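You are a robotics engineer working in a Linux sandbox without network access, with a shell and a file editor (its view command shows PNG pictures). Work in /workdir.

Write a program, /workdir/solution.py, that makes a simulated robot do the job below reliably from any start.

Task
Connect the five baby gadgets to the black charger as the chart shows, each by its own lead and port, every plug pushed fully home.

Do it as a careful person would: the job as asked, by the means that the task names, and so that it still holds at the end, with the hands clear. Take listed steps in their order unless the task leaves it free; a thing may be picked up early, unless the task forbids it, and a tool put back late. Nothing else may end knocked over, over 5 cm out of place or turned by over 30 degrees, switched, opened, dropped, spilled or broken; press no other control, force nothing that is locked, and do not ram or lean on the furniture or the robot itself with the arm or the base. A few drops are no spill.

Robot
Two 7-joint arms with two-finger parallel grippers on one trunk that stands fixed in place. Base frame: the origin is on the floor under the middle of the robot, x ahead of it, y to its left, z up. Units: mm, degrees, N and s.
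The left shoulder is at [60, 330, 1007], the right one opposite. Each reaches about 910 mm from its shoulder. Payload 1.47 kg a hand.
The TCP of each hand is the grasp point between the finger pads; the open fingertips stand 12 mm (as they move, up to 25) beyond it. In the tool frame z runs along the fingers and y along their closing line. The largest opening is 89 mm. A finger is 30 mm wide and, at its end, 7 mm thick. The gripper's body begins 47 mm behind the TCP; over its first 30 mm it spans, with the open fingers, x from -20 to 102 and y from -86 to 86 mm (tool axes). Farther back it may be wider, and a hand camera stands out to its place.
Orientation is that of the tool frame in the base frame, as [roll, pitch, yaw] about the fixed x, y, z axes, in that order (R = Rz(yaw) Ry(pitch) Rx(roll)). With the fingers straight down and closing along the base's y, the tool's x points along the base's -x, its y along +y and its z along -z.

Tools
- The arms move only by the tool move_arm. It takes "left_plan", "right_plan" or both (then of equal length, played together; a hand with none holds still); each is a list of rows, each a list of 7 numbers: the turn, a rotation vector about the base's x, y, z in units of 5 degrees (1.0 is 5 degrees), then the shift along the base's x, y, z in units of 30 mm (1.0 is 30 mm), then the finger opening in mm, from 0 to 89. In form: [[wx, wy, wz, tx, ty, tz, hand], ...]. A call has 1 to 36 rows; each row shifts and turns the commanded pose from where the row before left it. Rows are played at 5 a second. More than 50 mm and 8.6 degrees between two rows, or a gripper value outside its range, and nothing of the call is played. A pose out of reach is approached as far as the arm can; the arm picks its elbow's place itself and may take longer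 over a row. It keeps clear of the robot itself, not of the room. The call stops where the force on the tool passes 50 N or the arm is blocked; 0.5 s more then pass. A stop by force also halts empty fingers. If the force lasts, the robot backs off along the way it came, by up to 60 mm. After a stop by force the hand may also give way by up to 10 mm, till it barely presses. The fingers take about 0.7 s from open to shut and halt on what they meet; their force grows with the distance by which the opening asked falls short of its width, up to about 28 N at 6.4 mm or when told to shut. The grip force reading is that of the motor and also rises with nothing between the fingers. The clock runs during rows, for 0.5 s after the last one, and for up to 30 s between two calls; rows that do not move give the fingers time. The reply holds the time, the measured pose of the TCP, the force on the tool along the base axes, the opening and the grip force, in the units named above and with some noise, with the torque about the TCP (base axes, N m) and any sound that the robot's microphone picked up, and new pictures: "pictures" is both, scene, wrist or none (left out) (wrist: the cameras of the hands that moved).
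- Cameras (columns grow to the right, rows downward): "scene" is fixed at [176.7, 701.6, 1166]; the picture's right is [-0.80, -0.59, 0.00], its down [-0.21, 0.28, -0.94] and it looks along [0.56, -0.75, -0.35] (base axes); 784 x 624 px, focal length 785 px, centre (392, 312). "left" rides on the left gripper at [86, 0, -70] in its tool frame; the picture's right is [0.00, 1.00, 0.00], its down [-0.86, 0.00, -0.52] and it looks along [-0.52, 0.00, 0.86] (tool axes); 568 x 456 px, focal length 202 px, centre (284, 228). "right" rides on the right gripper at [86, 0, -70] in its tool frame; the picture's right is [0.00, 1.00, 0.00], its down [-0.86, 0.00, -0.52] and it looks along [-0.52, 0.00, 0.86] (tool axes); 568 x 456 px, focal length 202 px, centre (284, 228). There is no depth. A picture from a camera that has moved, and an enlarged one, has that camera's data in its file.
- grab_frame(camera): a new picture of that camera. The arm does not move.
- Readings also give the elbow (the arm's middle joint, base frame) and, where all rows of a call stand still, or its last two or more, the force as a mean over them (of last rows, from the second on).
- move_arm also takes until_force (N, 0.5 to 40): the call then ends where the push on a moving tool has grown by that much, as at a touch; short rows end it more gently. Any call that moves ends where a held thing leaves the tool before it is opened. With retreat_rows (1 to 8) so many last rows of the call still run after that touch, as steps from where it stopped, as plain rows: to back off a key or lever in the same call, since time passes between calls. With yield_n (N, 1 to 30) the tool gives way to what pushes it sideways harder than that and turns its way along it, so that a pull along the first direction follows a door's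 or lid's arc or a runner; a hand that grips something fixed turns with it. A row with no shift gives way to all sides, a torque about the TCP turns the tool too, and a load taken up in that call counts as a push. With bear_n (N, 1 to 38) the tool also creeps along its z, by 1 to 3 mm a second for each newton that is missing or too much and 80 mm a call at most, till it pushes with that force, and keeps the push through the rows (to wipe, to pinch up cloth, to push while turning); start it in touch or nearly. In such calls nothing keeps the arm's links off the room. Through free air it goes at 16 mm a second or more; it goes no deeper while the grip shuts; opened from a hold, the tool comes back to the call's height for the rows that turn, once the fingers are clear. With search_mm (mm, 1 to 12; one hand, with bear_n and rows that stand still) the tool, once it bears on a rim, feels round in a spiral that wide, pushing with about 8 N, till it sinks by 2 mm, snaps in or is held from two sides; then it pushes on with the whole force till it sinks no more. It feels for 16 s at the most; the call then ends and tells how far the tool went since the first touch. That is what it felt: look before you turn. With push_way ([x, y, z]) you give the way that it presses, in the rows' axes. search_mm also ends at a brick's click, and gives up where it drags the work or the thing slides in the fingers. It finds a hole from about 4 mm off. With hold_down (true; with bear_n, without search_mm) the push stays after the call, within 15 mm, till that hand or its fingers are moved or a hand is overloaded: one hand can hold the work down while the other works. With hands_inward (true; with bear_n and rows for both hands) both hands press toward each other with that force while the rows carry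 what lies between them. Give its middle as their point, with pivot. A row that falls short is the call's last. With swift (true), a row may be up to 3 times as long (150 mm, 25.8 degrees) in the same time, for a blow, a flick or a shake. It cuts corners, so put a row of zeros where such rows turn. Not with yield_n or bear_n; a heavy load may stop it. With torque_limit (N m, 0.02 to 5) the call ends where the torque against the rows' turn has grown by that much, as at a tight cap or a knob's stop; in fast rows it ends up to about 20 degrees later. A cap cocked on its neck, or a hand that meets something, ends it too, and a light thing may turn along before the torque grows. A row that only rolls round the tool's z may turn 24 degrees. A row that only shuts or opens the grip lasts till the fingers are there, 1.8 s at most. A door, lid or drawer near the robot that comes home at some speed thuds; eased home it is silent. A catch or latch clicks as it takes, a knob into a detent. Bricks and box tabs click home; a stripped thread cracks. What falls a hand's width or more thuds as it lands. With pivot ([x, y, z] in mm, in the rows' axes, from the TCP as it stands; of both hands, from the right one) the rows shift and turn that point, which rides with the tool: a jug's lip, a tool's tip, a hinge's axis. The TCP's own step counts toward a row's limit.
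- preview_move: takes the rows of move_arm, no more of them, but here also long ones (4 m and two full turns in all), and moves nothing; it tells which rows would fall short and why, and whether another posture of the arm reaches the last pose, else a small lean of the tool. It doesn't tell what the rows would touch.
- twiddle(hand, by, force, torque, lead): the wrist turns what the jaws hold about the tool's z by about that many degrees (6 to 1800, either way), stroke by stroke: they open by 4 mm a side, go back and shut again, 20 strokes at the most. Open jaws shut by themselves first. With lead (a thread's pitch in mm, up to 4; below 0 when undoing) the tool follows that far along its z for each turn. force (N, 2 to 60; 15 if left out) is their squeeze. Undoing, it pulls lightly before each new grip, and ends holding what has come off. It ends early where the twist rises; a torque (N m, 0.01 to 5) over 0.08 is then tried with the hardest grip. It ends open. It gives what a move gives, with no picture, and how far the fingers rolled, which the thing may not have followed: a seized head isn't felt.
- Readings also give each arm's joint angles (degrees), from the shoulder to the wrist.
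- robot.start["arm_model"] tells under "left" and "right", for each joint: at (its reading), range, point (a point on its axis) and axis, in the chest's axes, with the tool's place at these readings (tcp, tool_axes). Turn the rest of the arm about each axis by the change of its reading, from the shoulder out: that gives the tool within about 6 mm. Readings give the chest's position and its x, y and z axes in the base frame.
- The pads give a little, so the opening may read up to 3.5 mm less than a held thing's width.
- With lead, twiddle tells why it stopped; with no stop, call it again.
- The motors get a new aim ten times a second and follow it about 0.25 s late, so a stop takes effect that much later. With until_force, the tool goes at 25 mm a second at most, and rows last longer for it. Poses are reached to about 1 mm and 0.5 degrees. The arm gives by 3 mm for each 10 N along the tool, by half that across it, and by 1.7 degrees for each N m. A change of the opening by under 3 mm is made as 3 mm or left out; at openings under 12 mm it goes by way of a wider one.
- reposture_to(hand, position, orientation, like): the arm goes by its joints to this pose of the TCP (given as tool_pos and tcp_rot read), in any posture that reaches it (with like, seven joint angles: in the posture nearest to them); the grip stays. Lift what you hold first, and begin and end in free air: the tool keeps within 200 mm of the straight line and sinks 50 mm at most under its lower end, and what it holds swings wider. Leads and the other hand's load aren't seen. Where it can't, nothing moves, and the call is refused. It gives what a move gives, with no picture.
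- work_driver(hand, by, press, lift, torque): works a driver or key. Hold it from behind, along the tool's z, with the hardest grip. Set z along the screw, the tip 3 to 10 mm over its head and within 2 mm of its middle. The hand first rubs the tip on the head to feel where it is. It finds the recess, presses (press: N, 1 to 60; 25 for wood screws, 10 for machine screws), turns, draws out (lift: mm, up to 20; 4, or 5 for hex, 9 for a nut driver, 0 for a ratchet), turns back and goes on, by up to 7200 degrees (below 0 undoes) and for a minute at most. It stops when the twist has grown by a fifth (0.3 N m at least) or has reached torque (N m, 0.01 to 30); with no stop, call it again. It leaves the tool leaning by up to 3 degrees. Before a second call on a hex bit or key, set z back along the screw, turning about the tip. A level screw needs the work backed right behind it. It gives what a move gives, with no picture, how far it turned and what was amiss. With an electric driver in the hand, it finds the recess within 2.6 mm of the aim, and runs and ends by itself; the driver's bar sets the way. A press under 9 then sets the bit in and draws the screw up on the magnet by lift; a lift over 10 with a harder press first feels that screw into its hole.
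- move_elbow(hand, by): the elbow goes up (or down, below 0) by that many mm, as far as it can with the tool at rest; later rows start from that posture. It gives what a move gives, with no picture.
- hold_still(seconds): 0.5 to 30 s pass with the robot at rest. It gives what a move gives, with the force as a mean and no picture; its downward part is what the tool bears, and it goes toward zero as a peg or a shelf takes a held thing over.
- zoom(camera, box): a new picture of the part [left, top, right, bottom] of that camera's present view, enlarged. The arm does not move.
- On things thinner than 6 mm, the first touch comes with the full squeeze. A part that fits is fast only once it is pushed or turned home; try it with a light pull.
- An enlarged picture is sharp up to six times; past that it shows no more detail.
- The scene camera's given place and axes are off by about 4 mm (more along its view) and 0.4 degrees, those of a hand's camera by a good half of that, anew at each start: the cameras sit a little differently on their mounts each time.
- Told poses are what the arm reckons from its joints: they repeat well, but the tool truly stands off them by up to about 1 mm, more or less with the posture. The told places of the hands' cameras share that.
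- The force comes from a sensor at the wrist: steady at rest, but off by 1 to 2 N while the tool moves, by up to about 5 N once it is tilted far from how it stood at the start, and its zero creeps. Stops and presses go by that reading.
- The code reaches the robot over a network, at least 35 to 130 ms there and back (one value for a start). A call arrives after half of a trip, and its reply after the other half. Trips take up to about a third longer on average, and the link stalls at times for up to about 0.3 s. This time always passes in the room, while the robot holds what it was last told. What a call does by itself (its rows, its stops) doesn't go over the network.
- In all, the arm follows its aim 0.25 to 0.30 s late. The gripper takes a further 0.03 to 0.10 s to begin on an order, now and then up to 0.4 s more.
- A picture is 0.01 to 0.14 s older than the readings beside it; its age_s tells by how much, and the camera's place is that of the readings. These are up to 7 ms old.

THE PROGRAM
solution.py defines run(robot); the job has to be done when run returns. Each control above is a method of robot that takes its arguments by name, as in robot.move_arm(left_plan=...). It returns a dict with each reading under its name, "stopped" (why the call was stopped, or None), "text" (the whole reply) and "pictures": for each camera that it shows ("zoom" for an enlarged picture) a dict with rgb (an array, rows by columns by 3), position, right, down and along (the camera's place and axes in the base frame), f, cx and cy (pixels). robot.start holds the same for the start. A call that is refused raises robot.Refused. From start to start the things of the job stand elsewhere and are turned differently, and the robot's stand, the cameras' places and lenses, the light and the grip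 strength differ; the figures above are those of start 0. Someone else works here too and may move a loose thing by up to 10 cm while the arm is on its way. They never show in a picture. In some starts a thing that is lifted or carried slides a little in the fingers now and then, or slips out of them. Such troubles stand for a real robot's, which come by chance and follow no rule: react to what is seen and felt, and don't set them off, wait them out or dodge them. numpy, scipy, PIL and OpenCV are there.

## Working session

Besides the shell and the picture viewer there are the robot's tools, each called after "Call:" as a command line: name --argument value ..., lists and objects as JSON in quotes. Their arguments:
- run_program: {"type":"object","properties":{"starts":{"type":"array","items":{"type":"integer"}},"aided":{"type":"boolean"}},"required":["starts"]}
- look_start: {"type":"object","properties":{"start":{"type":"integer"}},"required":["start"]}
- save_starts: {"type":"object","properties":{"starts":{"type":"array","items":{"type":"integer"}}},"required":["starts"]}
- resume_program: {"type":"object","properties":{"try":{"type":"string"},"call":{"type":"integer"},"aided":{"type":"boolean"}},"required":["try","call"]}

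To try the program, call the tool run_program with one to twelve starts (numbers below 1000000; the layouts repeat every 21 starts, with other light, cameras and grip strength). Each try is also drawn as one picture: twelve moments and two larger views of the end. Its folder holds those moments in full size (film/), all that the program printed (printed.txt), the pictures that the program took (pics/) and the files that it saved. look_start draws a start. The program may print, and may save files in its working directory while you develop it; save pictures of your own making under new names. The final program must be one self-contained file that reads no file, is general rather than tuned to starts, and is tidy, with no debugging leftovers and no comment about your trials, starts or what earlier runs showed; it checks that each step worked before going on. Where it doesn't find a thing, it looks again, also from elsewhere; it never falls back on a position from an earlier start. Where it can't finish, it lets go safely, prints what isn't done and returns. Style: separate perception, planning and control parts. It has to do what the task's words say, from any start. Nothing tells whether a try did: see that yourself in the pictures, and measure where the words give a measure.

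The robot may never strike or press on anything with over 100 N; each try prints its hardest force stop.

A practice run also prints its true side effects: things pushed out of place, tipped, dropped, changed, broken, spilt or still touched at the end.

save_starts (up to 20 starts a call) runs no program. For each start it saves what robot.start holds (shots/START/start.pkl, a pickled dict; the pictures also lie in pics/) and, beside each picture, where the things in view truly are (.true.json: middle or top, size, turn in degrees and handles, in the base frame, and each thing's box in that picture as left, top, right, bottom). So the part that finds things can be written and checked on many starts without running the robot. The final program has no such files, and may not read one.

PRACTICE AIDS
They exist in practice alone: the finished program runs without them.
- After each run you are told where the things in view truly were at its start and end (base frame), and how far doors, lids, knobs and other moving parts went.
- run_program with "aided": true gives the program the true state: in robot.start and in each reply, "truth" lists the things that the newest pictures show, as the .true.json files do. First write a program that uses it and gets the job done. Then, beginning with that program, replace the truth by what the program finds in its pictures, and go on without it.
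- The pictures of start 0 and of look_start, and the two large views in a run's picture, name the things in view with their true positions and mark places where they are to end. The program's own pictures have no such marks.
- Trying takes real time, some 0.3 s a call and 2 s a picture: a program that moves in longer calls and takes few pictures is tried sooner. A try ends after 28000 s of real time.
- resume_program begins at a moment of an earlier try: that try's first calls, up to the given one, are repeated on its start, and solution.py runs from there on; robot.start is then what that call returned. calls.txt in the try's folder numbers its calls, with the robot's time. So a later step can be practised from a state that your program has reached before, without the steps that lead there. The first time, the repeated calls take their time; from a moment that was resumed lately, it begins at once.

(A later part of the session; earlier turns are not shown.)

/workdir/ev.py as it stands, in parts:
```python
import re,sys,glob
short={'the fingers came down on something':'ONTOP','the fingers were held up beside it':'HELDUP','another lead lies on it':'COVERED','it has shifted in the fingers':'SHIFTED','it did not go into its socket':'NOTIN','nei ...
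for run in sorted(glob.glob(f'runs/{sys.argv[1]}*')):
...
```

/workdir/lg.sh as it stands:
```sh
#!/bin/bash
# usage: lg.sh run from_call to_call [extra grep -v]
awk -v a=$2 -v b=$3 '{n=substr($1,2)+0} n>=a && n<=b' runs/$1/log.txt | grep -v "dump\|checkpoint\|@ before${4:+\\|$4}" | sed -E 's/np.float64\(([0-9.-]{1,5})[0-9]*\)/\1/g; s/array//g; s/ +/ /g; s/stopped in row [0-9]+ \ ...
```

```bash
                self.act(table_map, sightings, places)
            except Setback as setback:
                self.setbacks += 1
                idle_rounds += 1
                print(setback)

    def finish(self):
        """Leaves the hands empty and clear, and tells what isn't done."""
        for arm in self.arms.values() if self.bench else ():
            try:
                self.withdraw(arm)
            except Setback as setback:
                print(setback)
        undone = [str(end) for end in self.connections if not (end.home and end.snapped)] if self.leads else ["any plug"]
        print("Not pushed home: " + ", ".join(undone) if undone else "All ten plugs are home.")


def run(robot):
    job = Job(robot)
    try:
        if not restore(job): job.prepare()  #DEV job.prepare()
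        job.work()
    except Setback as setback:
        print(setback)
    job.finish()
EOF
python - <<'EOF'
import re
p='src/p3_planning.py'; s=open(p).read()
s=s.replace('''    home: bool = False
    tries: int = 0
''','''    home: bool = False
    snapped: bool = False
    tries: int = 0
''')
s=s.replace('''    """A lead with its two connections, and the places at which taking hold of it has failed."""''','''    """A lead with its two connections, the places at which taking hold of it has failed, and
    (place, size) of the plugs that have been looked at closely."""''')
s=s.replace('''    bad_places: list = field(default_factory=list)
''','''    bad_places: list = field(default_factory=list)
    known_sizes: list = field(default_factory=list)
''')
s=s.replace('''    def stands_out(self, socket):
        return np.polyval(self.line, socket.position[1]) - socket.position[0] > 2.5
''','''    @property
    def standing_out(self):
        return [socket for socket in self.sockets if np.polyval(self.line, socket.position[1]) - socket.position[0] > 2.5]

    def relocate(self, sockets, found):
        """Takes over what was found for these sockets; tells whether each of them was among it."""
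        costs = np.array([[np.sum(((old.position - new.position) * (1, 1, 30)) ** 2)
                           + 1e6 * ((old.kind == "port") != (new.kind == "port")) for new in found] for old in sockets])
        rows, columns = linear_sum_assignment(costs.reshape(len(sockets), len(found)))
        if len(rows) < len(sockets) or np.any(costs[rows, columns] > 120 ** 2):
            return False
        shifts = [found[column].position - old.position for old, column in zip(sockets, columns) if old.kind == "port"]
        for port in self.ports if shifts else ():
            port.position = port.position + np.mean(shifts, axis=0)
        for old, column in zip(sockets, columns):
            old.position, old.kind, old.label = found[column].position, found[column].kind, found[column].label
        return True
''')
s=s.replace('''def nearness(places, points, margin):''','''def match_plugs(lead, table_map):
    """{open connection: sighting} for a lead's loose plugs; reopens a connection whose plug has come out."""
    seen = [sighting for sighting in table_map.plugs(lead.colour)
            if not any(end.home and table_map.shadows(sighting, end.seat) for end in lead.ends)]
    for end in lead.ends:
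        if end.home and not table_map.shows(lead.colour, end.seat): note("  not seen at home", end)  #DEV
        if end.home and len(seen) > sum(not e.home for e in lead.ends) and not table_map.shows(lead.colour, end.seat):
            end.home = False
    waiting = [end for end in lead.ends if not end.home]

    def mismatch(end, sighting):
        sizes = [size for place, size in lead.known_sizes if np.linalg.norm(place - sighting.pose[:2]) < 15]
        width = PLUG_WIDTH[sizes[-1]] if sizes else sighting.breadth - 0.5
        return (width - PLUG_WIDTH[end.size]) ** 2 + 0.005 * abs(sighting.pose[1] - end.seat[1])

    costs = np.array([[mismatch(end, sighting) for sighting in seen] for end in waiting], float)
    matched = {waiting[row]: seen[column]
               for row, column in zip(*linear_sum_assignment(costs.reshape(len(waiting), len(seen))))}
    if len(matched) == 2:
        first, second = (sighting.pose[:2] for sighting in matched.values())
        lead.length = max(lead.length, np.linalg.norm(first - second))
    return matched


def plug_places(lead, sightings, table_map):
    """Where a lead's loose plugs lie. One that is hidden is put at the far end of its cord, a bad place."""
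    places = {end: sightings[end].pose[:2] for end in lead.ends if end in sightings}
    cord = table_map.points(lead.colour)
    for end in lead.ends:
        if not end.home and end not in places and len(cord):
            other = lead.other(end)
            places[end] = cord[np.linalg.norm(cord - places.get(other, other.seat[:2]), axis=1).argmax()]
            lead.bad_places.append(places[end])
            note("  hidden", end, places[end])  #DEV
    return places


def nearness(places, points, margin):''')
a=s.index('def rolling_path('); b=s.index('def plug_in_socket(')
s=s[:a]+'''def plan_cord_grasp(table_map, colour, point, heading, bench):
    """The grasp of a lead's bare cord next to a point, with about that yaw; None if there is none."""
    piece = table_map.cord_near(colour, point)
    if piece is None:
        return None
    cord = np.array([*piece[0], bench.table + CORD_THICKNESS / 2, unwrap(piece[1], heading, 180), 0, 0])
    return plan_grasp(cord, CORD_THICKNESS, 0, bench, *other_leads(table_map, colour))


def drag_goal(pose, shift, bench):
    """The pose, shifted as far as the gadgets leave room, with the fingertips above the loose plugs."""
    goal = shifted(pose, *shift, PLUG_THICKNESS + 2)
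    return shifted(goal, x=min(bench.clearance(hand_hull(goal, CORD_THICKNESS + 12)) - 3, 0))


def rolling_paths(plug, bench):
    """The ways in which the fingertips can take a plug that stands on its side and lay it on its broad face."""
    def rolled(yaw, angle, height):
        start = pose_around(shifted(plug, yaw=yaw), PLUG_THICKNESS, 0, 0, bench.table + 7.5)
        hand = np.linalg.inv(frame(*plug[:4])) @ frame(*start)
        pose = pose_of(frame(*plug[:4], 0, angle) @ hand, start[3])
        return shifted(pose, z=bench.table + height - hand_hull(pose, PLUG_THICKNESS + 8)[:, 2].min())

    # It is turned farther than needed at first, so that the whole lead turns over with it.
    steps = ((0, 150), (0, 7.5), (0, 25), (45, 22), (80, 14), (54, 14), (54, -3))
    paths = [[rolled(yaw, way * angle, height) for angle, height in steps] for yaw in (0, 180) for way in (1, -1)]
    return [path for path in paths if min(bench.clearance(hand_hull(pose, PLUG_THICKNESS + 12)) for pose in path) > 2.5]


'''+s[b:]
s=s.rstrip('\n')+'''


def connecting_path(plug, grasp, socket, bench):
    """Roughly the whole way of a hand, from high above a lying plug to the plug's socket."""
    hand = np.linalg.inv(frame(*plug)) @ frame(*grasp.pose)
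    before, home = (pose_of(plug_in_socket(socket.position, bench.yaw, gap) @ hand) for gap in (STAND_OFF + 10, -4))
    return [raised(grasp.pose, 170), grasp.pose, *carry_path(grasp.pose, before, bench), home]


'''
open(p,'w').write(s)
p='src/p2_scene.py'; s=open(p).read()
s=s.replace("def fit_lying_plug(views, sighting):","def fit_lying_plug(views, sighting, sizes):").replace("for shape in (Shape(size, on_side) for size in PLUG_WIDTH for","for shape in (Shape(size, on_side) for size in sizes for")
a=s.index('def refine_socket'); b=s.index('def ink_of')
s=s[:a]+'''def refine_socket(view, socket, yaw):
    """The socket's exact place on its gadget's face, or None if the picture doesn't show it near there."""
    image = darkness_field(view)
    for up, aside in product((0, -4, -8), (0, 4, -4, 8, -8)):
        expected = (*(socket.position + (0, aside, up)), yaw, 0, 0)
        pose, support = fit_outline(socket_outline(socket.kind), [view], [image], expected,
                                    (0.05, 3, 2, 0.05, 0.05, 0.05), (2.5, 1.5, 0.8, 0.6))
        note("  socket", aside, up, pose[:3] - socket.position, support)  #DEV
        if support > 0.55:
            # Its height can't have changed: if it seems lower, then the gadget stands nearer.
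            height = np.clip(pose[2], socket.position[2] - 1.2, socket.position[2] + 1.2)
            return view.on_plane(view.project(pose[:3]), 2, height)
    return None


'''+s[b:]
open(p,'w').write(s)
p='src/p0_geometry.py'; s=open(p).read()
s=s.replace("from itertools import permutations","from itertools import permutations, product")
open(p,'w').write(s)
p='src/devtail.py'; s=open(p).read()
a=s.index('def _state'); b=s.index('def checkpoint')
s=s[:a]+'''def _state(job):
    ix = lambda k: [i for i, s in enumerate(job.bench.sockets) if s is k][0]
    return dict(corr={s: a.correction.tolist() for s, a in job.arms.items()}, table=float(job.bench.table), sockets=[(s.position.tolist(), s.kind) for s in job.bench.sockets],
                leads=[(l.colour, float(l.length), [(c.size, ix(c.socket), c.home) for c in l.ends]) for l in job.leads])
'''+s[b:]
a=s.index('    job.connections = ['); b=s.index('    return True\nclass _Proxy')
s=s[:a]+'''    job.leads = [Lead(c, tuple(Connection(c, z, so[i], h, h) for z, i, h in ends), n) for c, n, ends in RESUME['leads']]
'''+s[b:]
s=s.replace("    note('== checkpoint')\n","    note('== checkpoint')\n    if _S['t'] > CAP: raise SystemError('time cap')\n").replace("_S = dict(n=0","CAP = 900\n_S = dict(n=0")
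s=s.replace("    try: _run(p)\n","    try: _run(p)\n    except SystemError: note('PRINT time cap')\n")
open(p,'w').write(s)
p='build.py'; s=open(p).read()
s=s.replace("""    out=''.join(l for l in core.splitlines(True) if not l.rstrip().endswith('#DEV'))""","""    out=''.join(l for l in core.splitlines(True) if not l.rstrip().endswith('#DEV'))
    out=re.sub(r'(?m)^( *)\\S.*  #DEV (.*)$',r'\\1\\2',out)
    assert 'DEV' not in out and 'note(' not in out and 'dump(' not in out""")
open(p,'w').write(s)
EOF
python build.py final && python -m pyflakes solution.py 2>/dev/null; python build.py; python t_plan.py 2>&1 | tail -40
```

```text
1786 lines
1890 lines
   -> ('blue lead', array([613.22, 144.42]), array([-45, 200])) 1.5
012_start5 0
   order y:l0.4/s0.1 b:l1.0/s0.4 r:l1.2/s0.8 g:l4.6/s3.2 p:l0.2/s0.1
     better blue lead [611.23 320.62] [-90 140] 0.62 4.55 3.14
     better green lead [ 583.23 -111.38] [  45 -180] 1.16 3.14 2.78
   -> ('green lead', array([ 583.23, -111.38]), array([  45, -180])) 1.3
012_start12 0
   order y:l0.6/s1.0 b:l1.1/s0.5 r:l0.6/s0.8 g:l4.3/s1.8 p:l0.3/s0.1
     better yellow lead [628.2  64.9] [-90 -80] 0.9 3.61 3.37
     better blue lead [578.2 222.9] [-60 200] 0.78 3.37 3.15
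     better green lead [ 592.2 -207.1] [ -75 -120] 0.65 3.15 2.53
   -> ('green lead', array([ 592.2, -207.1]), array([ -75, -120])) 1.4
012_start13 0
   order b:l0.8/s0.5 r:l0.4/s0.8 g:l1.2/s2.4 y:l3.3/s3.5 p:l0.2/s0.1
     better yellow lead [561.81 255.24] [-60  40] 1.0 5.51 4.03
     better green lead [578.81 -31.76] [-75 -60] 1.29 4.03 3.43
   -> ('green lead', array([578.81, -31.76]), array([-75, -60])) 1.4
012_start19 0
   order b:l1.2/s0.3 y:l1.4/s1.4 r:l1.6/s1.1 g:l3.8/s1.9 p:l0.2/s0.1
     better yellow lead [560.34 256.2 ] [-45 -40] 0.5 4.83 4.15
     better green lead [ 560.34 -127.8 ] [   0 -180] 0.63 4.15 3.7
   -> ('green lead', array([ 560.34, -127.8 ]), array([   0, -180])) 1.5
012_start4 1
   order y:l0.7/s0.7 b:l3.4/s3.9 r:l2.3 g:l1.8/s0.5 p:l0.0/s0.0
     better yellow lead [626.22 271.42] [-90  80] 0.71 6.94 5.22
     better blue lead [ 599.22 -191.58] [ -90 -120] 0.57 5.22 3.83
   -> ('blue lead', array([ 599.22, -191.58]), array([ -90, -120])) 1.6
012_start4 12
   order y:l0.6 b:l2.2/s1.3 r:l2.1 g:l5.1/s1.8 p:l1.2
     better blue lead [ 626.22 -287.58] [-90 -20] 0.55 7.06 5.5
   -> ('blue lead', array([ 626.22, -287.58]), array([-90, -20])) 1.4
012_start4 19
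   order b:l2.4/s1.5 r:l2.1 p:l0.6 g:l0.4/s0.8
     better blue lead [ 631.22 -303.58] [-90  40] 1.47 4.62 4.56
     better red lead [619.22   0.42] [ -90 -140] 0.62 4.56 3.46
   -> ('red lead', array([619.22,   0.42]), array([ -90, -140])) 1.3
012_start4 21
   order r:l1.0 b:l2.5 p:l0.6 g:l1.1/s1.1
     better blue lead [564.22  48.42] [-60 100] 0.59 5.21 3.6
   -> ('blue lead', array([564.22,  48.42]), array([-60, 100])) 0.8
```

Call:
run_program --starts '[0,4,5,12,13,19]' --aided true

```text
start 0: the program ran to its end; ended at 686 s after 513 calls; force stops 0; side effects: none; picture: runs/014_start0/film.png
truly, at the start (base frame, mm): yellow lead middle [674.0, 219.0, 743.0]; large yellow plug middle [679.0, 71.0, 746.0], turned -178.0 degrees; small yellow plug middle [669.0, 365.0, 746.0], turned 2.0 degrees; blue lead middle [623.0, 118.0, 743.0]; large blue plug middle [644.0, -93.0, 746.0], turned -173.0 degrees; small blue plug middle [596.0, 329.0, 746.0], turned 11.0 degrees; green lead middle [573.0, -4.0, 744.0]; large green plug middle [575.0, 207.0, 746.0], turned 7.0 degrees; small green plug middle [550.0, -214.0, 746.0], turned 174.0 degrees; red lead middle [655.0, -162.0, 743.0]; large red plug middle [679.0, -17.0, 746.0], turned -9.0 degrees; small red plug middle [631.0, -308.0, 746.0], turned 171.0 degrees; purple lead middle [562.0, -75.0, 743.0]; large purple plug middle [559.0, 148.0, 746.0], turned 1.0 degrees; small purple plug middle [566.0, -296.0, 746.0], turned 180.0 degrees; sound machine middle [759.0, 249.0, 781.0], turned -88.0 degrees
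truly, at the end (base frame, mm): yellow lead middle [644.0, 207.0, 767.0]; large yellow plug middle [724.0, 160.0, 777.0], turned -90.0 degrees; small yellow plug middle [722.0, 249.0, 777.0], turned -90.0 degrees; blue lead middle [627.0, 238.0, 757.0]; large blue plug middle [724.0, 122.0, 777.0], turned -91.0 degrees; small blue plug middle [723.0, 356.0, 777.0], turned -89.0 degrees; green lead middle [639.0, -56.0, 756.0]; large green plug middle [723.0, 84.0, 777.0], turned -90.0 degrees; small green plug middle [722.0, -195.0, 777.0], turned -90.0 degrees; red lead middle [649.0, -22.0, 765.0]; large red plug middle [723.0, 46.0, 777.0], turned -91.0 degrees; small red plug middle [724.0, -87.0, 777.0], turned -90.0 degrees; purple lead middle [638.0, -147.0, 763.0]; large purple plug middle [723.0, 8.0, 777.0], turned -89.0 degrees; small purple plug middle [722.0, -305.0, 778.0], turned -93.0 degrees; stroller fan middle [776.0, -195.0, 820.0], turned -90.0 degrees
All ten plugs are home.

start 4: the program ran to its end; ended at 599 s after 519 calls; force stops 0; side effects: none; picture: runs/014_start4/film.png
truly, at the start (base frame, mm): yellow lead middle [635.0, 171.0, 743.0]; large yellow plug middle [644.0, 24.0, 746.0], turned -176.0 degrees; small yellow plug middle [626.0, 317.0, 746.0], turned 4.0 degrees; blue lead middle [607.0, -26.0, 743.0]; large blue plug middle [596.0, -238.0, 746.0], turned 177.0 degrees; small blue plug middle [618.0, 187.0, 746.0], turned -3.0 degrees; green lead middle [541.0, -39.0, 743.0]; large green plug middle [526.0, 173.0, 746.0], turned 5.0 degrees; small green plug middle [552.0, -250.0, 746.0], turned -177.0 degrees; red lead middle [636.0, -190.0, 743.0]; large red plug middle [642.0, -43.0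, 746.0], turned -2.0 degrees; small red plug middle [630.0, -338.0, 746.0], turned 178.0 degrees; purple lead middle [534.0, -204.0, 743.0]; large purple plug middle [525.0, 19.0, 746.0], turned 3.0 degrees; small purple plug middle [541.0, -425.0, 746.0], turned -178.0 degrees; sound machine middle [726.0, 202.0, 781.0], turned -90.0 degrees
truly, at the end (base frame, mm): yellow lead middle [596.0, 158.0, 766.0]; large yellow plug middle [674.0, 104.0, 777.0], turned -89.0 degrees; small yellow plug middle [672.0, 202.0, 777.0], turned -90.0 degrees; blue lead middle [581.0, 190.0, 757.0]; large blue plug middle [674.0, 67.0, 777.0], turned -91.0 degrees; small blue plug middle [674.0, 313.0, 777.0], turned -90.0 degrees; green lead middle [588.0, -107.0, 757.0]; large green plug middle [674.0, 28.0, 777.0], turned -90.0 degrees; small green plug middle [673.0, -244.0, 777.0], turned -90.0 degrees; red lead middle [600.0, -80.0, 764.0]; large red plug middle [674.0, -10.0, 777.0], turned -90.0 degrees; small red plug middle [674.0, -145.0, 777.0], turned -90.0 degrees; purple lead middle [589.0, -201.0, 761.0]; large purple plug middle [674.0, -48.0, 777.0], turned -89.0 degrees; small purple plug middle [673.0, -355.0, 778.0], turned -90.0 degrees; stroller fan middle [727.0, -244.0, 820.0], turned -90.0 degrees
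All ten plugs are home.

start 5: the program ran to its end; ended at 840 s after 666 calls; force stops 0; side effects: none; picture: runs/014_start5/film.png
truly, at the start (base frame, mm): yellow lead middle [600.0, 171.0, 743.0]; large yellow plug middle [645.0, 31.0, 746.0], turned -167.0 degrees; small yellow plug middle [553.0, 310.0, 746.0], turned 16.0 degrees; blue lead middle [597.0, 150.0, 745.0]; large blue plug middle [577.0, -61.0, 746.0], turned 175.0 degrees; small blue plug middle [615.0, 362.0, 746.0], turned -2.0 degrees; green lead middle [588.0, 53.0, 746.0]; large green plug middle [597.0, 265.0, 749.0], turned 62.0 degrees; small green plug middle [579.0, -158.0, 747.0], turned 89.0 degrees; red lead middle [601.0, -158.0, 743.0]; large red plug middle [639.0, -17.0, 746.0], turned -23.0 degrees; small red plug middle [581.0, -304.0, 746.0], turned 173.0 degrees; purple lead middle [519.0, -93.0, 743.0]; large purple plug middle [528.0, 129.0, 746.0], turned -2.0 degrees; small purple plug middle [509.0, -314.0, 746.0], turned 178.0 degrees; milk warmer middle [726.0, -84.0, 806.0], turned -90.0 degrees
truly, at the end (base frame, mm): yellow lead middle [596.0, 213.0, 767.0]; large yellow plug middle [674.0, 159.0, 777.0], turned -89.0 degrees; small yellow plug middle [672.0, 261.0, 777.0], turned -90.0 degrees; blue lead middle [581.0, 246.0, 757.0]; large blue plug middle [674.0, 122.0, 777.0], turned -91.0 degrees; small blue plug middle [673.0, 371.0, 777.0], turned -90.0 degrees; green lead middle [592.0, -64.0, 758.0]; large green plug middle [674.0, 83.0, 777.0], turned -89.0 degrees; small green plug middle [672.0, -195.0, 777.0], turned -90.0 degrees; red lead middle [601.0, -24.0, 761.0]; large red plug middle [674.0, 46.0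, 777.0], turned -90.0 degrees; small red plug middle [674.0, -88.0, 777.0], turned -90.0 degrees; purple lead middle [589.0, -147.0, 761.0]; large purple plug middle [674.0, 8.0, 777.0], turned -90.0 degrees; small purple plug middle [671.0, -305.0, 777.0], turned -92.0 degrees; stroller fan middle [726.0, -195.0, 820.0], turned -90.0 degrees
red lead: the right hand was stopped
green lead: the plug can't be made out between the fingers
All ten plugs are home.

start 12: the program ran to its end; ended at 650 s after 560 calls; force stops 0; side effects: none; picture: runs/014_start12/film.png
truly, at the start (base frame, mm): yellow lead middle [640.0, 154.0, 743.0]; large yellow plug middle [625.0, 7.0, 746.0], turned 174.0 degrees; small yellow plug middle [655.0, 299.0, 746.0], turned -6.0 degrees; blue lead middle [591.0, 57.0, 743.0]; large blue plug middle [607.0, -155.0, 746.0], turned -176.0 degrees; small blue plug middle [575.0, 269.0, 746.0], turned 4.0 degrees; green lead middle [581.0, -57.0, 743.0]; large green plug middle [564.0, 154.0, 746.0], turned 5.0 degrees; small green plug middle [596.0, -268.0, 746.0], turned -177.0 degrees; red lead middle [622.0, -230.0, 743.0]; large red plug middle [641.0, -83.0, 746.0], turned -9.0 degrees; small red plug middle [596.0, -375.0, 746.0], turned 167.0 degrees; purple lead middle [541.0, -131.0, 743.0]; large purple plug middle [525.0, 91.0, 746.0], turned 4.0 degrees; small purple plug middle [556.0, -352.0, 746.0], turned -176.0 degrees; sound machine middle [726.0, 202.0, 781.0], turned -90.0 degrees
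truly, at the end (base frame, mm): yellow lead middle [595.0, 159.0, 767.0]; large yellow plug middle [674.0, 108.0, 777.0], turned -88.0 degrees; small yellow plug middle [672.0, 203.0, 777.0], turned -91.0 degrees; blue lead middle [580.0, 192.0, 757.0]; large blue plug middle [674.0, 71.0, 777.0], turned -90.0 degrees; small blue plug middle [673.0, 315.0, 777.0], turned -90.0 degrees; green lead middle [588.0, -105.0, 757.0]; large green plug middle [674.0, 32.0, 777.0], turned -90.0 degrees; small green plug middle [672.0, -243.0, 777.0], turned -91.0 degrees; red lead middle [600.0, -72.0, 764.0]; large red plug middle [674.0, -5.0, 777.0], turned -91.0 degrees; small red plug middle [674.0, -137.0, 777.0], turned -90.0 degrees; purple lead middle [589.0, -196.0, 761.0]; large purple plug middle [674.0, -43.0, 778.0], turned -91.0 degrees; small purple plug middle [672.0, -352.0, 777.0], turned -91.0 degrees; stroller fan middle [726.0, -244.0, 820.0], turned -90.0 degrees
yellow lead: the fingers are not closed on the cord alone
yellow lead: the fingers are not closed on the cord alone
the right hand did not get where it should
All ten plugs are home.

start 13: the program ran to its end; ended at 37 s after 28 calls; force stops 0; side effects: none; picture: runs/014_start13/film.png
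truly, at the start (base frame, mm): yellow lead middle [578.0, 171.0, 743.0]; large yellow plug middle [605.0, 26.0, 749.0], turned -168.0 degrees; small yellow plug middle [556.0, 315.0, 746.0], turned 5.0 degrees; blue lead middle [605.0, 16.0, 743.0]; large blue plug middle [600.0, -196.0, 746.0], turned 179.0 degrees; small blue plug middle [611.0, 229.0, 746.0], turned -1.0 degrees; green lead middle [576.0, -73.0, 744.0]; large green plug middle [619.0, 134.0, 747.0], turned -19.0 degrees; small green plug middle [557.0, -283.0, 746.0], turned 176.0 degrees; red lead middle [619.0, -225.0, 743.0]; large red plug middle [637.0, -78.0, 746.0], turned -7.0 degrees; small red plug middle [602.0, -372.0, 746.0], turned 173.0 degrees; purple lead middle [515.0, -133.0, 743.0]; large purple plug middle [516.0, 89.0, 746.0], turned 0.0 degrees; small purple plug middle [514.0, -355.0, 746.0], turned 180.0 degrees; milk warmer middle [712.0, -138.0, 806.0], turned -86.0 degrees
truly, at the end (base frame, mm): yellow lead middle [578.0, 171.0, 743.0]; large yellow plug middle [605.0, 26.0, 749.0], turned -168.0 degrees; small yellow plug middle [556.0, 315.0, 746.0], turned 5.0 degrees; blue lead middle [605.0, 16.0, 743.0]; large blue plug middle [600.0, -196.0, 746.0], turned 179.0 degrees; small blue plug middle [611.0, 229.0, 746.0], turned -1.0 degrees; green lead middle [576.0, -73.0, 744.0]; large green plug middle [619.0, 134.0, 747.0], turned -19.0 degrees; small green plug middle [557.0, -283.0, 746.0], turned 176.0 degrees; red lead middle [619.0, -225.0, 743.0]; large red plug middle [637.0, -78.0, 746.0], turned -7.0 degrees; small red plug middle [602.0, -372.0, 746.0], turned 173.0 degrees; purple lead middle [515.0, -133.0, 743.0]; large purple plug middle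 [516.0, 89.0, 746.0], turned 0.0 degrees; small purple plug middle [514.0, -355.0, 746.0], turned 180.0 degrees; night light middle [727.0, 323.0, 809.0], turned -90.0 degrees
the left hand did not get where it should
Not pushed home: any plug

start 19: the program ran to its end; ended at 737 s after 594 calls; force stops 0; side effects: none; picture: runs/014_start19/film.png
truly, at the start (base frame, mm): yellow lead middle [594.0, 155.0, 743.0]; large yellow plug middle [641.0, 15.0, 746.0], turned -162.0 degrees; small yellow plug middle [548.0, 294.0, 746.0], turned 18.0 degrees; blue lead middle [603.0, -10.0, 743.0]; large blue plug middle [601.0, -222.0, 746.0], turned 179.0 degrees; small blue plug middle [606.0, 202.0, 746.0], turned -3.0 degrees; green lead middle [562.0, -3.0, 743.0]; large green plug middle [560.0, 209.0, 746.0], turned 1.0 degrees; small green plug middle [565.0, -215.0, 746.0], turned -179.0 degrees; red lead middle [623.0, -217.0, 743.0]; large red plug middle [649.0, -72.0, 746.0], turned -10.0 degrees; small red plug middle [591.0, -362.0, 746.0], turned 166.0 degrees; purple lead middle [518.0, -137.0, 743.0]; large purple plug middle [528.0, 85.0, 746.0], turned -3.0 degrees; small purple plug middle [507.0, -358.0, 746.0], turned 177.0 degrees; stroller fan middle [726.0, -243.0, 820.0], turned -90.0 degrees
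truly, at the end (base frame, mm): yellow lead middle [595.0, 159.0, 766.0]; large yellow plug middle [674.0, 116.0, 777.0], turned -86.0 degrees; small yellow plug middle [672.0, 202.0, 777.0], turned -90.0 degrees; blue lead middle [579.0, 193.0, 757.0]; large blue plug middle [674.0, 79.0, 777.0], turned -90.0 degrees; small blue plug middle [674.0, 316.0, 777.0], turned -90.0 degrees; green lead middle [592.0, -101.0, 756.0]; large green plug middle [674.0, 41.0, 777.0], turned -90.0 degrees; small green plug middle [673.0, -244.0, 777.0], turned -90.0 degrees; red lead middle [601.0, -67.0, 764.0]; large red plug middle [674.0, 3.0, 777.0], turned -90.0 degrees; small red plug middle [674.0, -135.0, 777.0], turned -90.0 degrees; purple lead middle [592.0, -193.0, 763.0]; large purple plug middle [674.0, -35.0, 778.0], turned -90.0 degrees; small purple plug middle [672.0, -353.0, 777.0], turned -92.0 degrees; stroller fan middle [727.0, -244.0, 820.0], turned -90.0 degrees
All ten plugs are home.
```

```bash
cd /workdir && sed -i "s/'it is no longer where it was':'GONE'/'it is no longer where it was':'GONE','the fingers are not closed on the cord alone':'CORDW'/" ev.py && python ev.py 014 && ./lg.sh 014_start13 14 30 && grep -h "adv\|push\|aim\|feel\|stuck" runs/014_start19/log.txt | grep -v "@" | cut -c1-200 | head -60
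```

```text
014_start0 685s | 57:Sy ok | 95:Ly ok | 135:Sb ok | 176:Lb ok | 215:Dg | 238:Dr | 259:Dr | 281:Lr ok | 319:Sr ok | 360:Sp ok | 398:Lp ok | 436:Lg ok | 475:Sg ok PRINT All ten plugs are home.
014_start12 650s | 61:Dg | 85:Dy CORDW | 102:Dy CORDW | 121:Ly ok SHORT | 168:Sy ok | 205:Sb ok | 244:Lb ok | 284:Lr ok | 368:Sr ok | 407:Lg ok | 446:Sg ok | 483:Sp ok | 521:Lp ok PRINT All ten plugs are home.
014_start13 37s SHORT any plug
014_start19 736s | 59:Dg | 81:Dy | 103:Dy | 124:Db | 145:Sy ok | 185:Ly ok | 227:Db c! | 249:Sb ok | 291:Lb ok | 333:Lr ok | 374:Sr ok | 413:Lg ok | 453:Sg ok | 490:Sp ok | 529:Lp ok PRINT All ten plugs are home.
014_start4 599s | 59:Db | 81:Ly ok | 119:Sy ok | 156:Sb ok | 197:Lb ok | 239:Lr ok | 324:Sr ok | 365:Sg ok | 402:Lg ok | 443:Lp ok | 483:Sp ok PRINT All ten plugs are home.
014_start5 840s | 64:Dg | 86:Dy | 110:Db | 131:Dg | 152:Dy | 173:Dg | 194:Sb ok | 236:Lb ok | 276:Ly ok | 315:Sy ok | 355:Lr ok | 393:Dg | 414:Sr the right hand was stopped | 449:Sr ok | 490:Lg the plug can't be made out bet | 512:Lg ok | 551:Sg ok | 590:Sp ok | 629:Lp ok PRINT All ten plugs are home.
[16 13s] sockets ('r', [673.3, 323.3, 777.1]) ('f', [688.3, 201.9, 776.8]) ('p', [668.8, 110.1, 775.0]) ('p', [671.0, 72.0, 775.1]) ('p', [673.4, 33.7, 775.0]) ('p', [676.5, -4.5, 774.2]) ('p', [678.1, -42.6, 775.0]) ('r', [674.1,
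[19 21s] seat [673.4 33.7 775. ] [665.6 30.9 786.8 0.1 23.7 -0.1] [-2.5 0.9 0.5]
[22 28s] seat [688.3 201.9 776.8] [665.2 200.3 787.6 -0.1 24.6 0.5] [-1.9 -1.3 -0.2]
[25 34s] seat [673.3 323.3 777.1] [665.2 322.8 787.8 0. 24.8 -0.2] [-4.5 -1.3 0.6]
[26 35s] short left [606.3 323.3 832.7 0. 25. 0. ] [57.3 -0.2 -44.9 -0. 0.4 -0.3] the held thing left the tool; the commanded pose is now the [-0.4 -0.3 -0.1] [-34.1 36.1 32.4 114.8 -60.7 15.4 -134.3]
[26 35s] PRINT the left hand did not get where it should
[28 37s] PRINT Not pushed home: any plug
[164 239s]   aim 57.14 [-0.5 -0.7 -0.3  0.  -0.1  0. ]
[168 242s]   adv 1.5 54.2/0/0,0 55.8/0/0,0 58.1/1/1,0 59.2/4/1,1
[170 244s]   adv 12 59.7/9/2,4 61.5/10/1,3
[173 246s]   adv 32.0 61.9/13/2,4 62.8/15/2,3 65.7/11/2,0*
[175 248s]   push True  65.8/16/2,3* 65.3/2/0,-4* 14.0
[204 289s]   aim 58.35 [-0.2  0.3 -0.4  0.2 -0.3  0. ]
[208 292s]   adv 1.5 55.3/0/0,-0 57.8/0/0,0 59.9/-0/-0,1 61.2/3/-0,-1
[209 293s]   adv 12 62.3/6/-0,-0
[214 297s]   adv 32.0 62.8/10/0,1 63.2/14/1,3 64.7/16/1,2 66.4/18/2,2 69.5/14/1,1*
[218 301s]   push True  69.9/19/2,3* 70.2/25/2,5* 70.3/26/2,4* 69.3/-1/-1,-6* 17.8
[268 377s]   aim 55.51 [-0.1 -0.7  0.5  0.   0.1  0. ]
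[272 380s]   adv 1.5 52.9/0/-0,-0 54.8/-0/-0,-0 56.8/1/-0,-1 58.6/4/0,0
[274 382s]   adv 12 59.2/7/0,1 60.5/10/-0,2
[279 386s]   adv 32.0 60.8/12/-0,3 61.6/16/-0,5 62.5/19/0,4 63.0/22/0,4 66.9/17/-0,1*
[281 388s]   push True  67.1/21/0,3* 66.2/2/-0,-4* 14.0
[310 432s]   aim 54.65 [-0.3  0.6  0.1  0.2  0.  -0.1]
[314 435s]   adv 1.5 51.9/0/-0,-0 54.0/-0/-0,0 56.4/-0/-0,-0 57.4/3/-0,1
[316 437s]   adv 12 58.3/4/-1,1 59.7/6/-2,1
[321 441s]   adv 32.0 60.1/13/-4,4 61.0/12/-2,2 62.1/13/-2,2 64.7/13/-2,2 66.3/14/-2,2*
[323 442s]   push True  66.4/16/-3,2* 66.4/1/3,-3* 17.8
[351 478s]   aim 57.0 [-0.3 -0.1  0.1  0.   0.1 -0.2]
[355 481s]   adv 1.5 53.9/0/0,-0 56.1/-0/0,-0 58.3/0/0,-0 59.8/3/1,-0
[358 483s]   adv 12 60.1/6/1,1 60.4/9/3,2 61.4/13/4,3
[363 487s]   adv 32.0 62.7/14/4,3 63.9/16/4,3 64.0/21/5,5 64.1/23/4,4 68.2/18/1,1*
[365 489s]   push True  68.3/20/2,1* 68.2/3/-2,-4* 17.8
[392 522s]   aim 52.62 [-0.  -0.2  0.6  0.1 -0.2 -0.1]
[397 527s]   adv 1.5 49.3/-0/-0,0 52.2/0/-0,0 53.7/0/0,0 55.7/1/1,-1 57.6/3/0,-1
[399 529s]   adv 12 58.4/5/-0,-1 59.7/8/-1,0
[401 530s]   adv 32.0 62.3/8/-1,0 64.2/8/-1,1*
[403 532s]   push True  64.4/12/-2,3* 64.1/2/1,-2* 14.0
[431 568s]   aim 57.08 [-0.1  0.1  0.   0.2 -0.1  0. ]
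[435 571s]   adv 1.5 53.9/0/-0,-0 56.4/0/-0,-0 58.2/0/-0,-0 58.9/3/0,1
[437 573s]   adv 12 59.4/8/2,2 59.9/13/3,3
[442 577s]   adv 32.0 61.5/13/3,3 62.7/15/3,2 63.6/17/3,3 63.6/21/4,4 67.9/17/2,2*
[444 579s]   push True  68.0/19/2,2* 67.3/3/-2,-5* 17.8
[471 612s]   aim 57.22 [ 0.3 -0.4  0.4 -0.   0.1  0.2]
[475 615s]   adv 1.5 55.1/-0/0,-0 56.6/-0/0,-0 58.2/2/-0,-1 60.0/4/0,0
[477 617s]   adv 12 60.6/8/-1,1 61.5/10/-1,2
[479 618s]   adv 32.0 62.5/13/-1,4 65.6/11/-1,1*
[481 620s]   push True  65.6/14/-1,2* 65.3/2/1,-4* 14.0
[508 653s]   aim 55.4 [ 0.1  0.   0.3 -0.3 -0.3  0. ]
[512 656s]   adv 1.5 52.6/1/0,-0 55.2/0/0,-0 56.3/1/0,-0 58.6/4/0,1
[514 658s]   adv 12 59.1/7/0,2 60.2/10/0,2
[516 660s]   adv 32.0 61.6/13/0,3 63.7/10/0,1*
[519 662s]   push True  64.5/14/-0,2* 64.7/19/0,4* 63.4/2/0,-4* 14.0
[547 697s]   aim 56.86 [-0.9  0.1 -0.5  0.  -0.1 -0.2]
[551 700s]   adv 1.5 53.5/1/-0,0 55.7/0/0,0 57.9/0/-0,0 59.3/3/0,1
[554 702s]   adv 12 59.4/6/1,1 59.8/10/2,2 59.9/15/3,4
[556 704s]   feel 1.2 0.0 0.0 7.0 [-1.2  1.3]
[557 705s]   feel 1.2 60.0 0.0 6.0 [-1.7 -0.3]
[558 706s]   feel 1.2 120.0 0.1 5.6 [-1.3 -1.2]
[559 707s]   feel 1.2 180.0 0.1 5.8 [-0.5 -0.8]
[560 707s]   feel 1.2 240.0 0.1 5.7 [-0.3 -1.2]
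[561 708s]   feel 1.2 300.0 0.1 8.7 [1.7 0.9]
[562 709s]   feel 2.2 0.0 0.0 8.6 [1.2 2.6]
[563 710s]   feel 2.2 32.73 0.0 7.7 [-0.6  2.3]
[564 711s]   feel 2.2 65.45 -0.2 6.8 [-1.2  0.8]
[565 712s]   feel 2.2 98.18 -0.1 5.9 [-1.9 -0.6]
[566 712s]   feel 2.2 130.91 0.0 5.6 [-1.7 -0.8]
[567 713s]   feel 2.2 163.64 0.0 5.6 [-0.8 -1.1]
```

View /workdir/runs/014_start19/film.png

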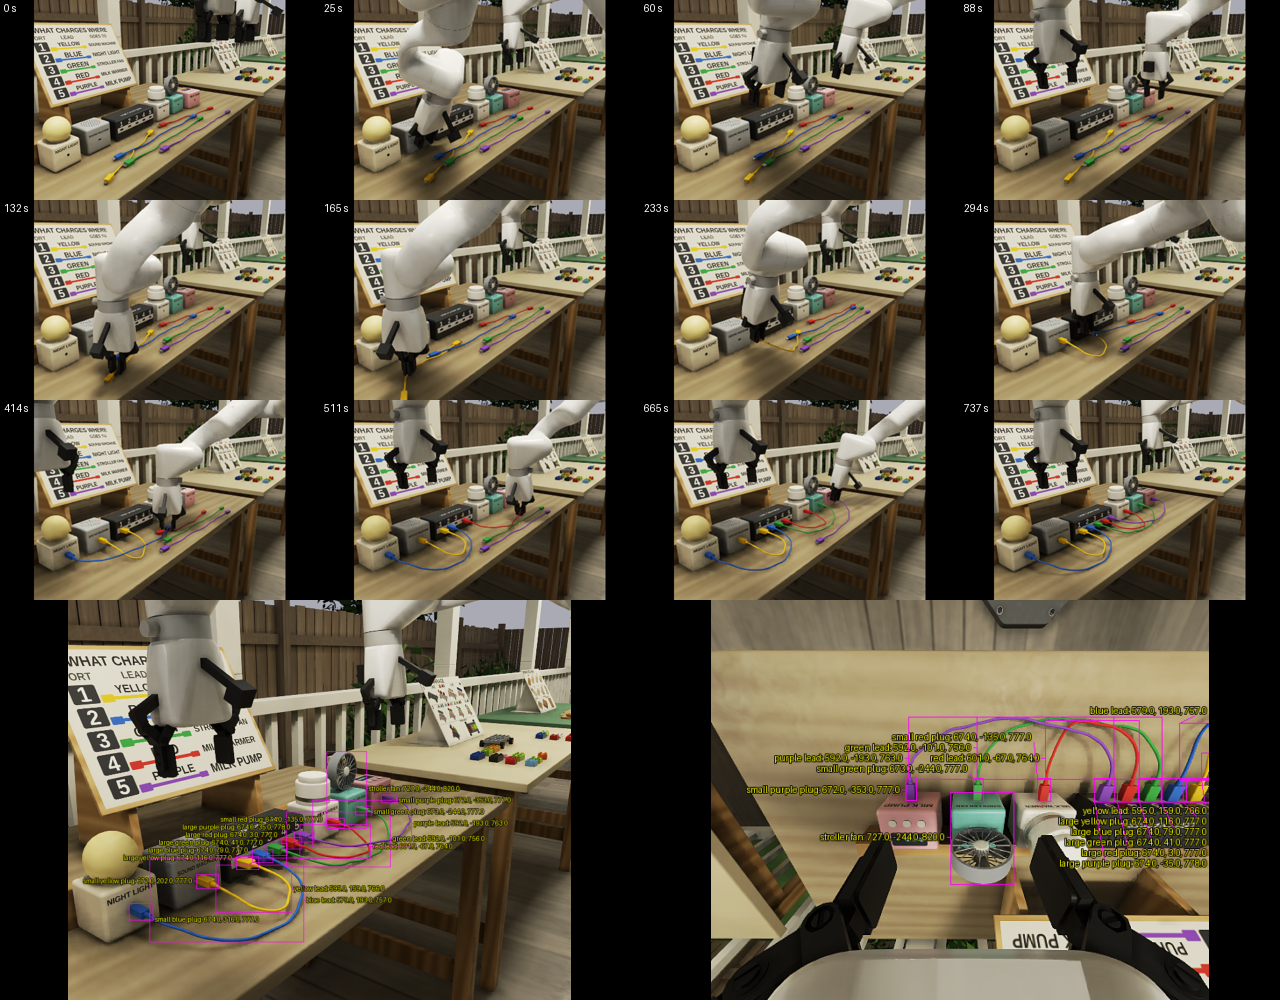

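```bash
cd /workdir && grep -h "held thing" runs/014_*/calls.txt | cut -c1-400 | head -5; ./lg.sh 014_start12 83 165 "fits\|better" | grep -v "adv\|survey\|order" | cut -c1-250; echo; ./lg.sh 014_start5 414 440 "fits\|better\|survey\|order"; ./lg.sh 014_start5 490 512 "better\|survey\|order"
```

```text
[85 121s] pick Drag yellow left [645.5 224.1] [-30 0] [639.3 220.7 767.5 73.3 0. -16. ]
[90 133s] touch True 0.57 [0.2 -0.1 0. ] ([638.5, 220.8, 768. , 73.6, 0. , -16. ]), opening=17.65, cost=8.0)
[92 134s] cord 0.0
[94 136s] PRINT yellow lead: the fingers are not closed on the cord alone
[102 142s] pick Drag yellow left [638.5 163.1] [-90 -20] [635.5 168. 766.9 276.9 -0. 12. ]
[108 158s] touch True 0.67 [0.1 0. 0.9] ([634.5, 168. , 767.3, 277.3, -0. , 12. ]), opening=17.24, cost=6.0)
[110 160s] cord 0.0
[112 161s] PRINT yellow lead: the fingers are not closed on the cord alone
[121 170s] pick large yellow plug right 0.0
[128 180s] touch True -0.46 [-0.1 0.2 -0.2] ([624.6, 12.9, 767. , -95. , 4. , 4. ]), opening=26.41, cost=2.8)
[131 182s] held 18.3 was [6.4 -0. -23.1 0. -5.3 -1.4] is [6.5 0. -23. 0. -5.2 -4.1] 0.99
[137 193s] held 18.3 was [6.5 0. -23. 0. -5.2 -4.1] is [6.4 0. -22.8 0. -4. -3.4] 0.98
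[137 193s] socket 0 0 [-0. -0.4 -1. ] 0.95
[139 196s] aim 59.77 [-0.4 -0. -0.4 0.1 -0.2 -0.2]
[158 212s] push True 67.0/12/3,0* 67.1/3/3,-2* 18.3
[160 215s] short right [686.9 103.6 827.3 -0.1 3.9 3.3] [-17.4 -4.8 -0.7 -0.1 0.8 0.5] None [0. 0.3 -1.1] [34.5 68.9 1.8 33.8 -1.4 71.3 -144.1]
[160 215s] PRINT the right hand did not get where it should

[414 547s] pick small red plug right 0.0
[422 563s] touch True 1.05 [0.2 0.3 0. ] ([548.5, -178.8, 766.7, -104.9, 12. , 0. ]), opening=26.0, cost=5.454)
[425 570s] held 14.0 was [4.8 0. -24.4 0. -12.5 -0. ] is [5.4 0. -23.7 0. -11.8 -0.1] 0.89
[431 581s] held 15.1 was [5.4 0. -23.7 0. -11.8 -0.1] is [6.1 0. -22.8 0. -11.1 -8.5] 0.65
[431 581s] socket 0 0 [-0. 0.2 0.6] 0.96
[433 584s] aim 54.63 [0.3 -0.4 0.1 0.1 0.1 0.1]
[435 586s] adv 1.5 51.3/0/-0,-0 53.1/2/-1,1
[437 587s] adv 12 53.2/8/-2,4 53.4/13/-3,5
[438 588s] press stopped the held thing left the tool; the commanded pose is now the measured one
[438 588s] PRINT red lead: the right hand was stopped
[490 639s] pick large green plug left 0.0
[492 645s] fits 0.60 l0 [524.4, -84.7, 745.5, 203.3, -4.5, -17.5] 0.44 s1 [525.8, -83.9, 747.6, 182.1, 0.5, -15.4]
[494 647s] fits 0.78 l0 [526.5, -83.6, 750.9, 206.5, -14.2, -20.4] 0.39 s0 [525.6, -84.1, 749.1, 191.7, -5.2, -21.5]
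[497 652s] touch True 2.64 [0.4 0.5 0.2] ([532.9, -80.4, 765.2, 206.5, 4. , 0. ]), opening=30.0, cost=3.535)
[500 654s] held 17.9 was [5.3 0. -18.1 0. -18.5 -0. ] is [5.8 0. -17.7 0. -18.7 -0. ] 0.32
[500 654s] PRINT green lead: the plug can't be made out between the fingers
[512 668s] pick large green plug left 0.0
```

```bash
cd /workdir && for r in 014_start12 014_start4 014_start19 014_start0 014_start5; do echo $r; awk '/pick/{p=$0} /feel/{n++; if(n==1)print p; l=$0} /adv 32|missed/{if(n)print "   ",n,l; n=0; f=1} ' runs/$r/log.txt | cut -c1-150; done; ./lg.sh 014_start12 296 366 "fits\|better\|survey\|order\|feel"; ./lg.sh 014_start4 250 322 "fits\|better\|survey\|order\|feel"
```

```text
014_start12
[284 359s] pick large red plug left 0.0
    32 [341 416s]   feel 3.2 336.0 0.0 8.7 [-0.2  2.4]
014_start4
[239 303s] pick large red plug left 0.0
    32 [296 360s]   feel 3.2 336.0 -0.1 6.2 [-1.5  1.7]
014_start19
[529 670s] pick large purple plug left 0.0
    22 [577 721s]   feel 3.2 96.0 1.2 2.6 [-2.1 -2.6]
014_start0
014_start5
[300 383s] held 19.2 was [4.9 -0. -27.3 -0. -4.1 19.4] is [4.9 -0. -27.1 -0. -3.5 19.3] 0.94
[300 383s] socket 0 0 [-0. -0.4 0.2] 0.33
[300 383s] socket 4 0 [0. 4.8 0.1] 0.59
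[302 386s] aim 61.17 [0.4 0.2 0.8 0.3 -0.2 0.2]
[305 388s] adv 1.5 58.1/-0/0,-0 60.0/0/0,-0 61.1/2/-0,0
[308 390s] adv 12 61.4/7/1,1 61.5/10/2,2 61.9/14/3,2
[345 420s] held 19.2 was [4.9 -0. -27.1 -0. -3.5 19.3] is [4.8 0. -27.1 -0. -3.3 19.3] 0.94
[345 420s] socket 0 0 [0. -0.2 0.4] 0.31
[345 420s] socket 4 0 [-0. 3.2 0.4] 0.46
[345 420s] socket -4 0 [-0. -5.6 0.4] 0.98
[347 422s] aim 61.37 [-1. -0.4 -0.5 0. 0. 0.2]
[350 424s] adv 1.5 58.3/0/-0,0 60.2/1/-0,0 61.9/2/-0,1
[351 425s] adv 12 63.4/5/0,2
[357 430s] adv 32.0 64.0/7/1,1 64.9/10/2,2 65.7/12/2,3 66.6/14/2,4 67.9/14/1,2 71.0/14/2,2*
[359 432s] push True 71.1/18/3,3* 70.2/2/-2,-4* 19.2
[255 326s] held 19.2 was [6.1 -0. -25.5 -0. -5. 12.8] is [6.2 -0. -25.4 -0. -4.9 12.3] 0.94
[255 326s] socket 0 0 [-0. 0.3 -0.5] 0.33
[255 326s] socket 4 0 [-0. 4.3 -0.5] 0.6
[257 329s] aim 57.59 [-0.8 0.3 -0.1 0.2 0.2 0.1]
[260 331s] adv 1.5 54.6/0/-0,-0 56.3/0/0,-0 57.9/2/0,0
[263 334s] adv 12 58.2/6/0,1 58.3/11/2,2 58.4/15/3,3
[300 364s] held 19.2 was [6.2 -0. -25.4 -0. -4.9 12.3] is [6.2 0. -25.4 -0. -4.9 12.1] 0.92
[300 364s] socket 0 0 [-0. -0.3 -0.4] 0.33
[300 364s] socket 4 0 [-0. 4.1 -0.3] 0.49
[300 364s] socket -4 0 [-0. -4.9 -0.4] 0.98
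[302 366s] aim 57.6 [0.3 0. 0.7 -0. 0.2 0.1]
[305 369s] adv 1.5 54.8/0/-0,0 57.0/0/0,0 58.8/3/1,0
[307 370s] adv 12 59.5/5/2,2 60.2/8/2,2
[312 374s] adv 32.0 60.9/11/4,2 62.1/13/4,3 63.1/14/3,3 63.3/16/3,3 66.9/14/1,2*
[315 377s] push True 67.5/15/2,1* 67.6/19/2,2* 67.0/1/-3,-4* 18.9
```

```bash
cd /workdir && grep -h "  cord" runs/014_*/log.txt | awk '{printf "%s ", $4}'; echo; for r in 014_start4 014_start19; do grep -h "sockets" runs/$r/log.txt | tail -1 | cut -c1-330; awk '/pick/{p=$4" "$5" "$7} /held/{h=$0} / socket /{split(h,a," is "); print p, a[2], $0}' runs/$r/log.txt | sed -E 's/ +/ /g' | cut -c1-150; done; grep -h "dump.*held" runs/014_start5/log.txt | grep "^\[431\|^\[500"; grep -h "dump.*held" runs/014_start19/log.txt | tail -1
```

```text
3.5 3.5 3.5 3.1 0.0 0.0 3.5 3.1 3.5 3.1 2.8 3.7 2.8 3.1 3.1 2.8 3.6 3.6 3.6 
[48 64s] sockets ('r', [687.9, 310.5, 777.8]) ('f', [688.4, 200.7, 777.1]) ('f', [609.1, 190.8, 771.6]) ('p', [689.2, 100.2, 776.8]) ('p', [688.8, 62.1, 777.1]) ('p', [689.0, 24.2, 776.7]) ('p', [688.9, -13.7, 776.8]) ('p', [688.8, -51.6, 777.5]) ('r', [688.8, -141.9, 777.5]) ('f', [689.9, -243.1, 777.5]) ('f', [690.2, -355.1, 7
large yellow right [97 143s] socket 0 0 [-0. 0.4 0.6] 0.98
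small yellow left [136 195s] socket 0 0 [-0. 0.2 -0.6] 0.93
small blue left [172 233s] socket 0 0 [-0. 0.7 -0.8] 0.96
large blue right [213 278s] socket 0 0 [-0. -0.4 0.4] 0.99
large red left [255 326s] socket 0 0 [-0. 0.3 -0.5] 0.33
large red left [255 326s] socket 4 0 [-0. 4.3 -0.5] 0.6
large red left [300 364s] socket 0 0 [-0. -0.3 -0.4] 0.33
large red left [300 364s] socket 4 0 [-0. 4.1 -0.3] 0.49
large red left [300 364s] socket -4 0 [-0. -4.9 -0.4] 0.98
small red right [340 408s] socket 0 0 [-0. -0.3 -0.1] 0.93
small green right [381 453s] socket 0 0 [-0. -0.3 -0.3] 0.89
large green left [418 494s] socket 0 0 [-0. -2.4 -0.4] 0.98
large purple left [459 540s] socket 0 0 [-0. -0.7 -0.9] 1.0
small purple right [499 583s] socket 0 0 [-0. -0.3 -0.5] 0.89
[48 62s] sockets ('r', [688.8, 316.0, 777.0]) ('f', [688.4, 201.3, 777.1]) ('p', [688.0, 107.1, 776.8]) ('p', [688.0, 69.1, 776.7]) ('p', [687.8, 31.2, 776.9]) ('p', [687.5, -6.7, 776.7]) ('p', [687.9, -44.7, 776.2]) ('r', [687.6, -134.2, 776.2]) ('f', [687.1, -243.3, 776.3]) ('f', [687.2, -354.1, 776.3])
small yellow left [162 236s] socket 0 0 [-0. -0. 0.4] 0.94
large yellow left [202 286s] socket 0 0 [ 0. -0.2 1.1] 0.98
small blue left [266 374s] socket 0 0 [-0. 0. 0.3] 0.91
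large blue right [308 429s] socket 0 0 [-0. 2.1 -0.8] 0.99
large red left [349 475s] socket 0 0 [0. 1.1 1. ] 0.99
small red right [390 520s] socket 0 0 [-0. -0.1 0.5] 0.95
large green left [429 565s] socket 0 0 [0. 3.3 0.6] 0.86
small green right [469 609s] socket 0 0 [-0. 0. 0.5] 0.94
small purple right [506 650s] socket 0 0 [-0. 0.1 0.7] 0.97
large purple left [545 694s] socket 0 0 [ 0. -0. 1.] 0.29
large purple left [545 694s] socket 4 0 [0. 3.8 1. ] 0.66
[431 581s]     dump 45 held
[500 654s]     dump 52 held
[545 694s]     dump 55 held
```

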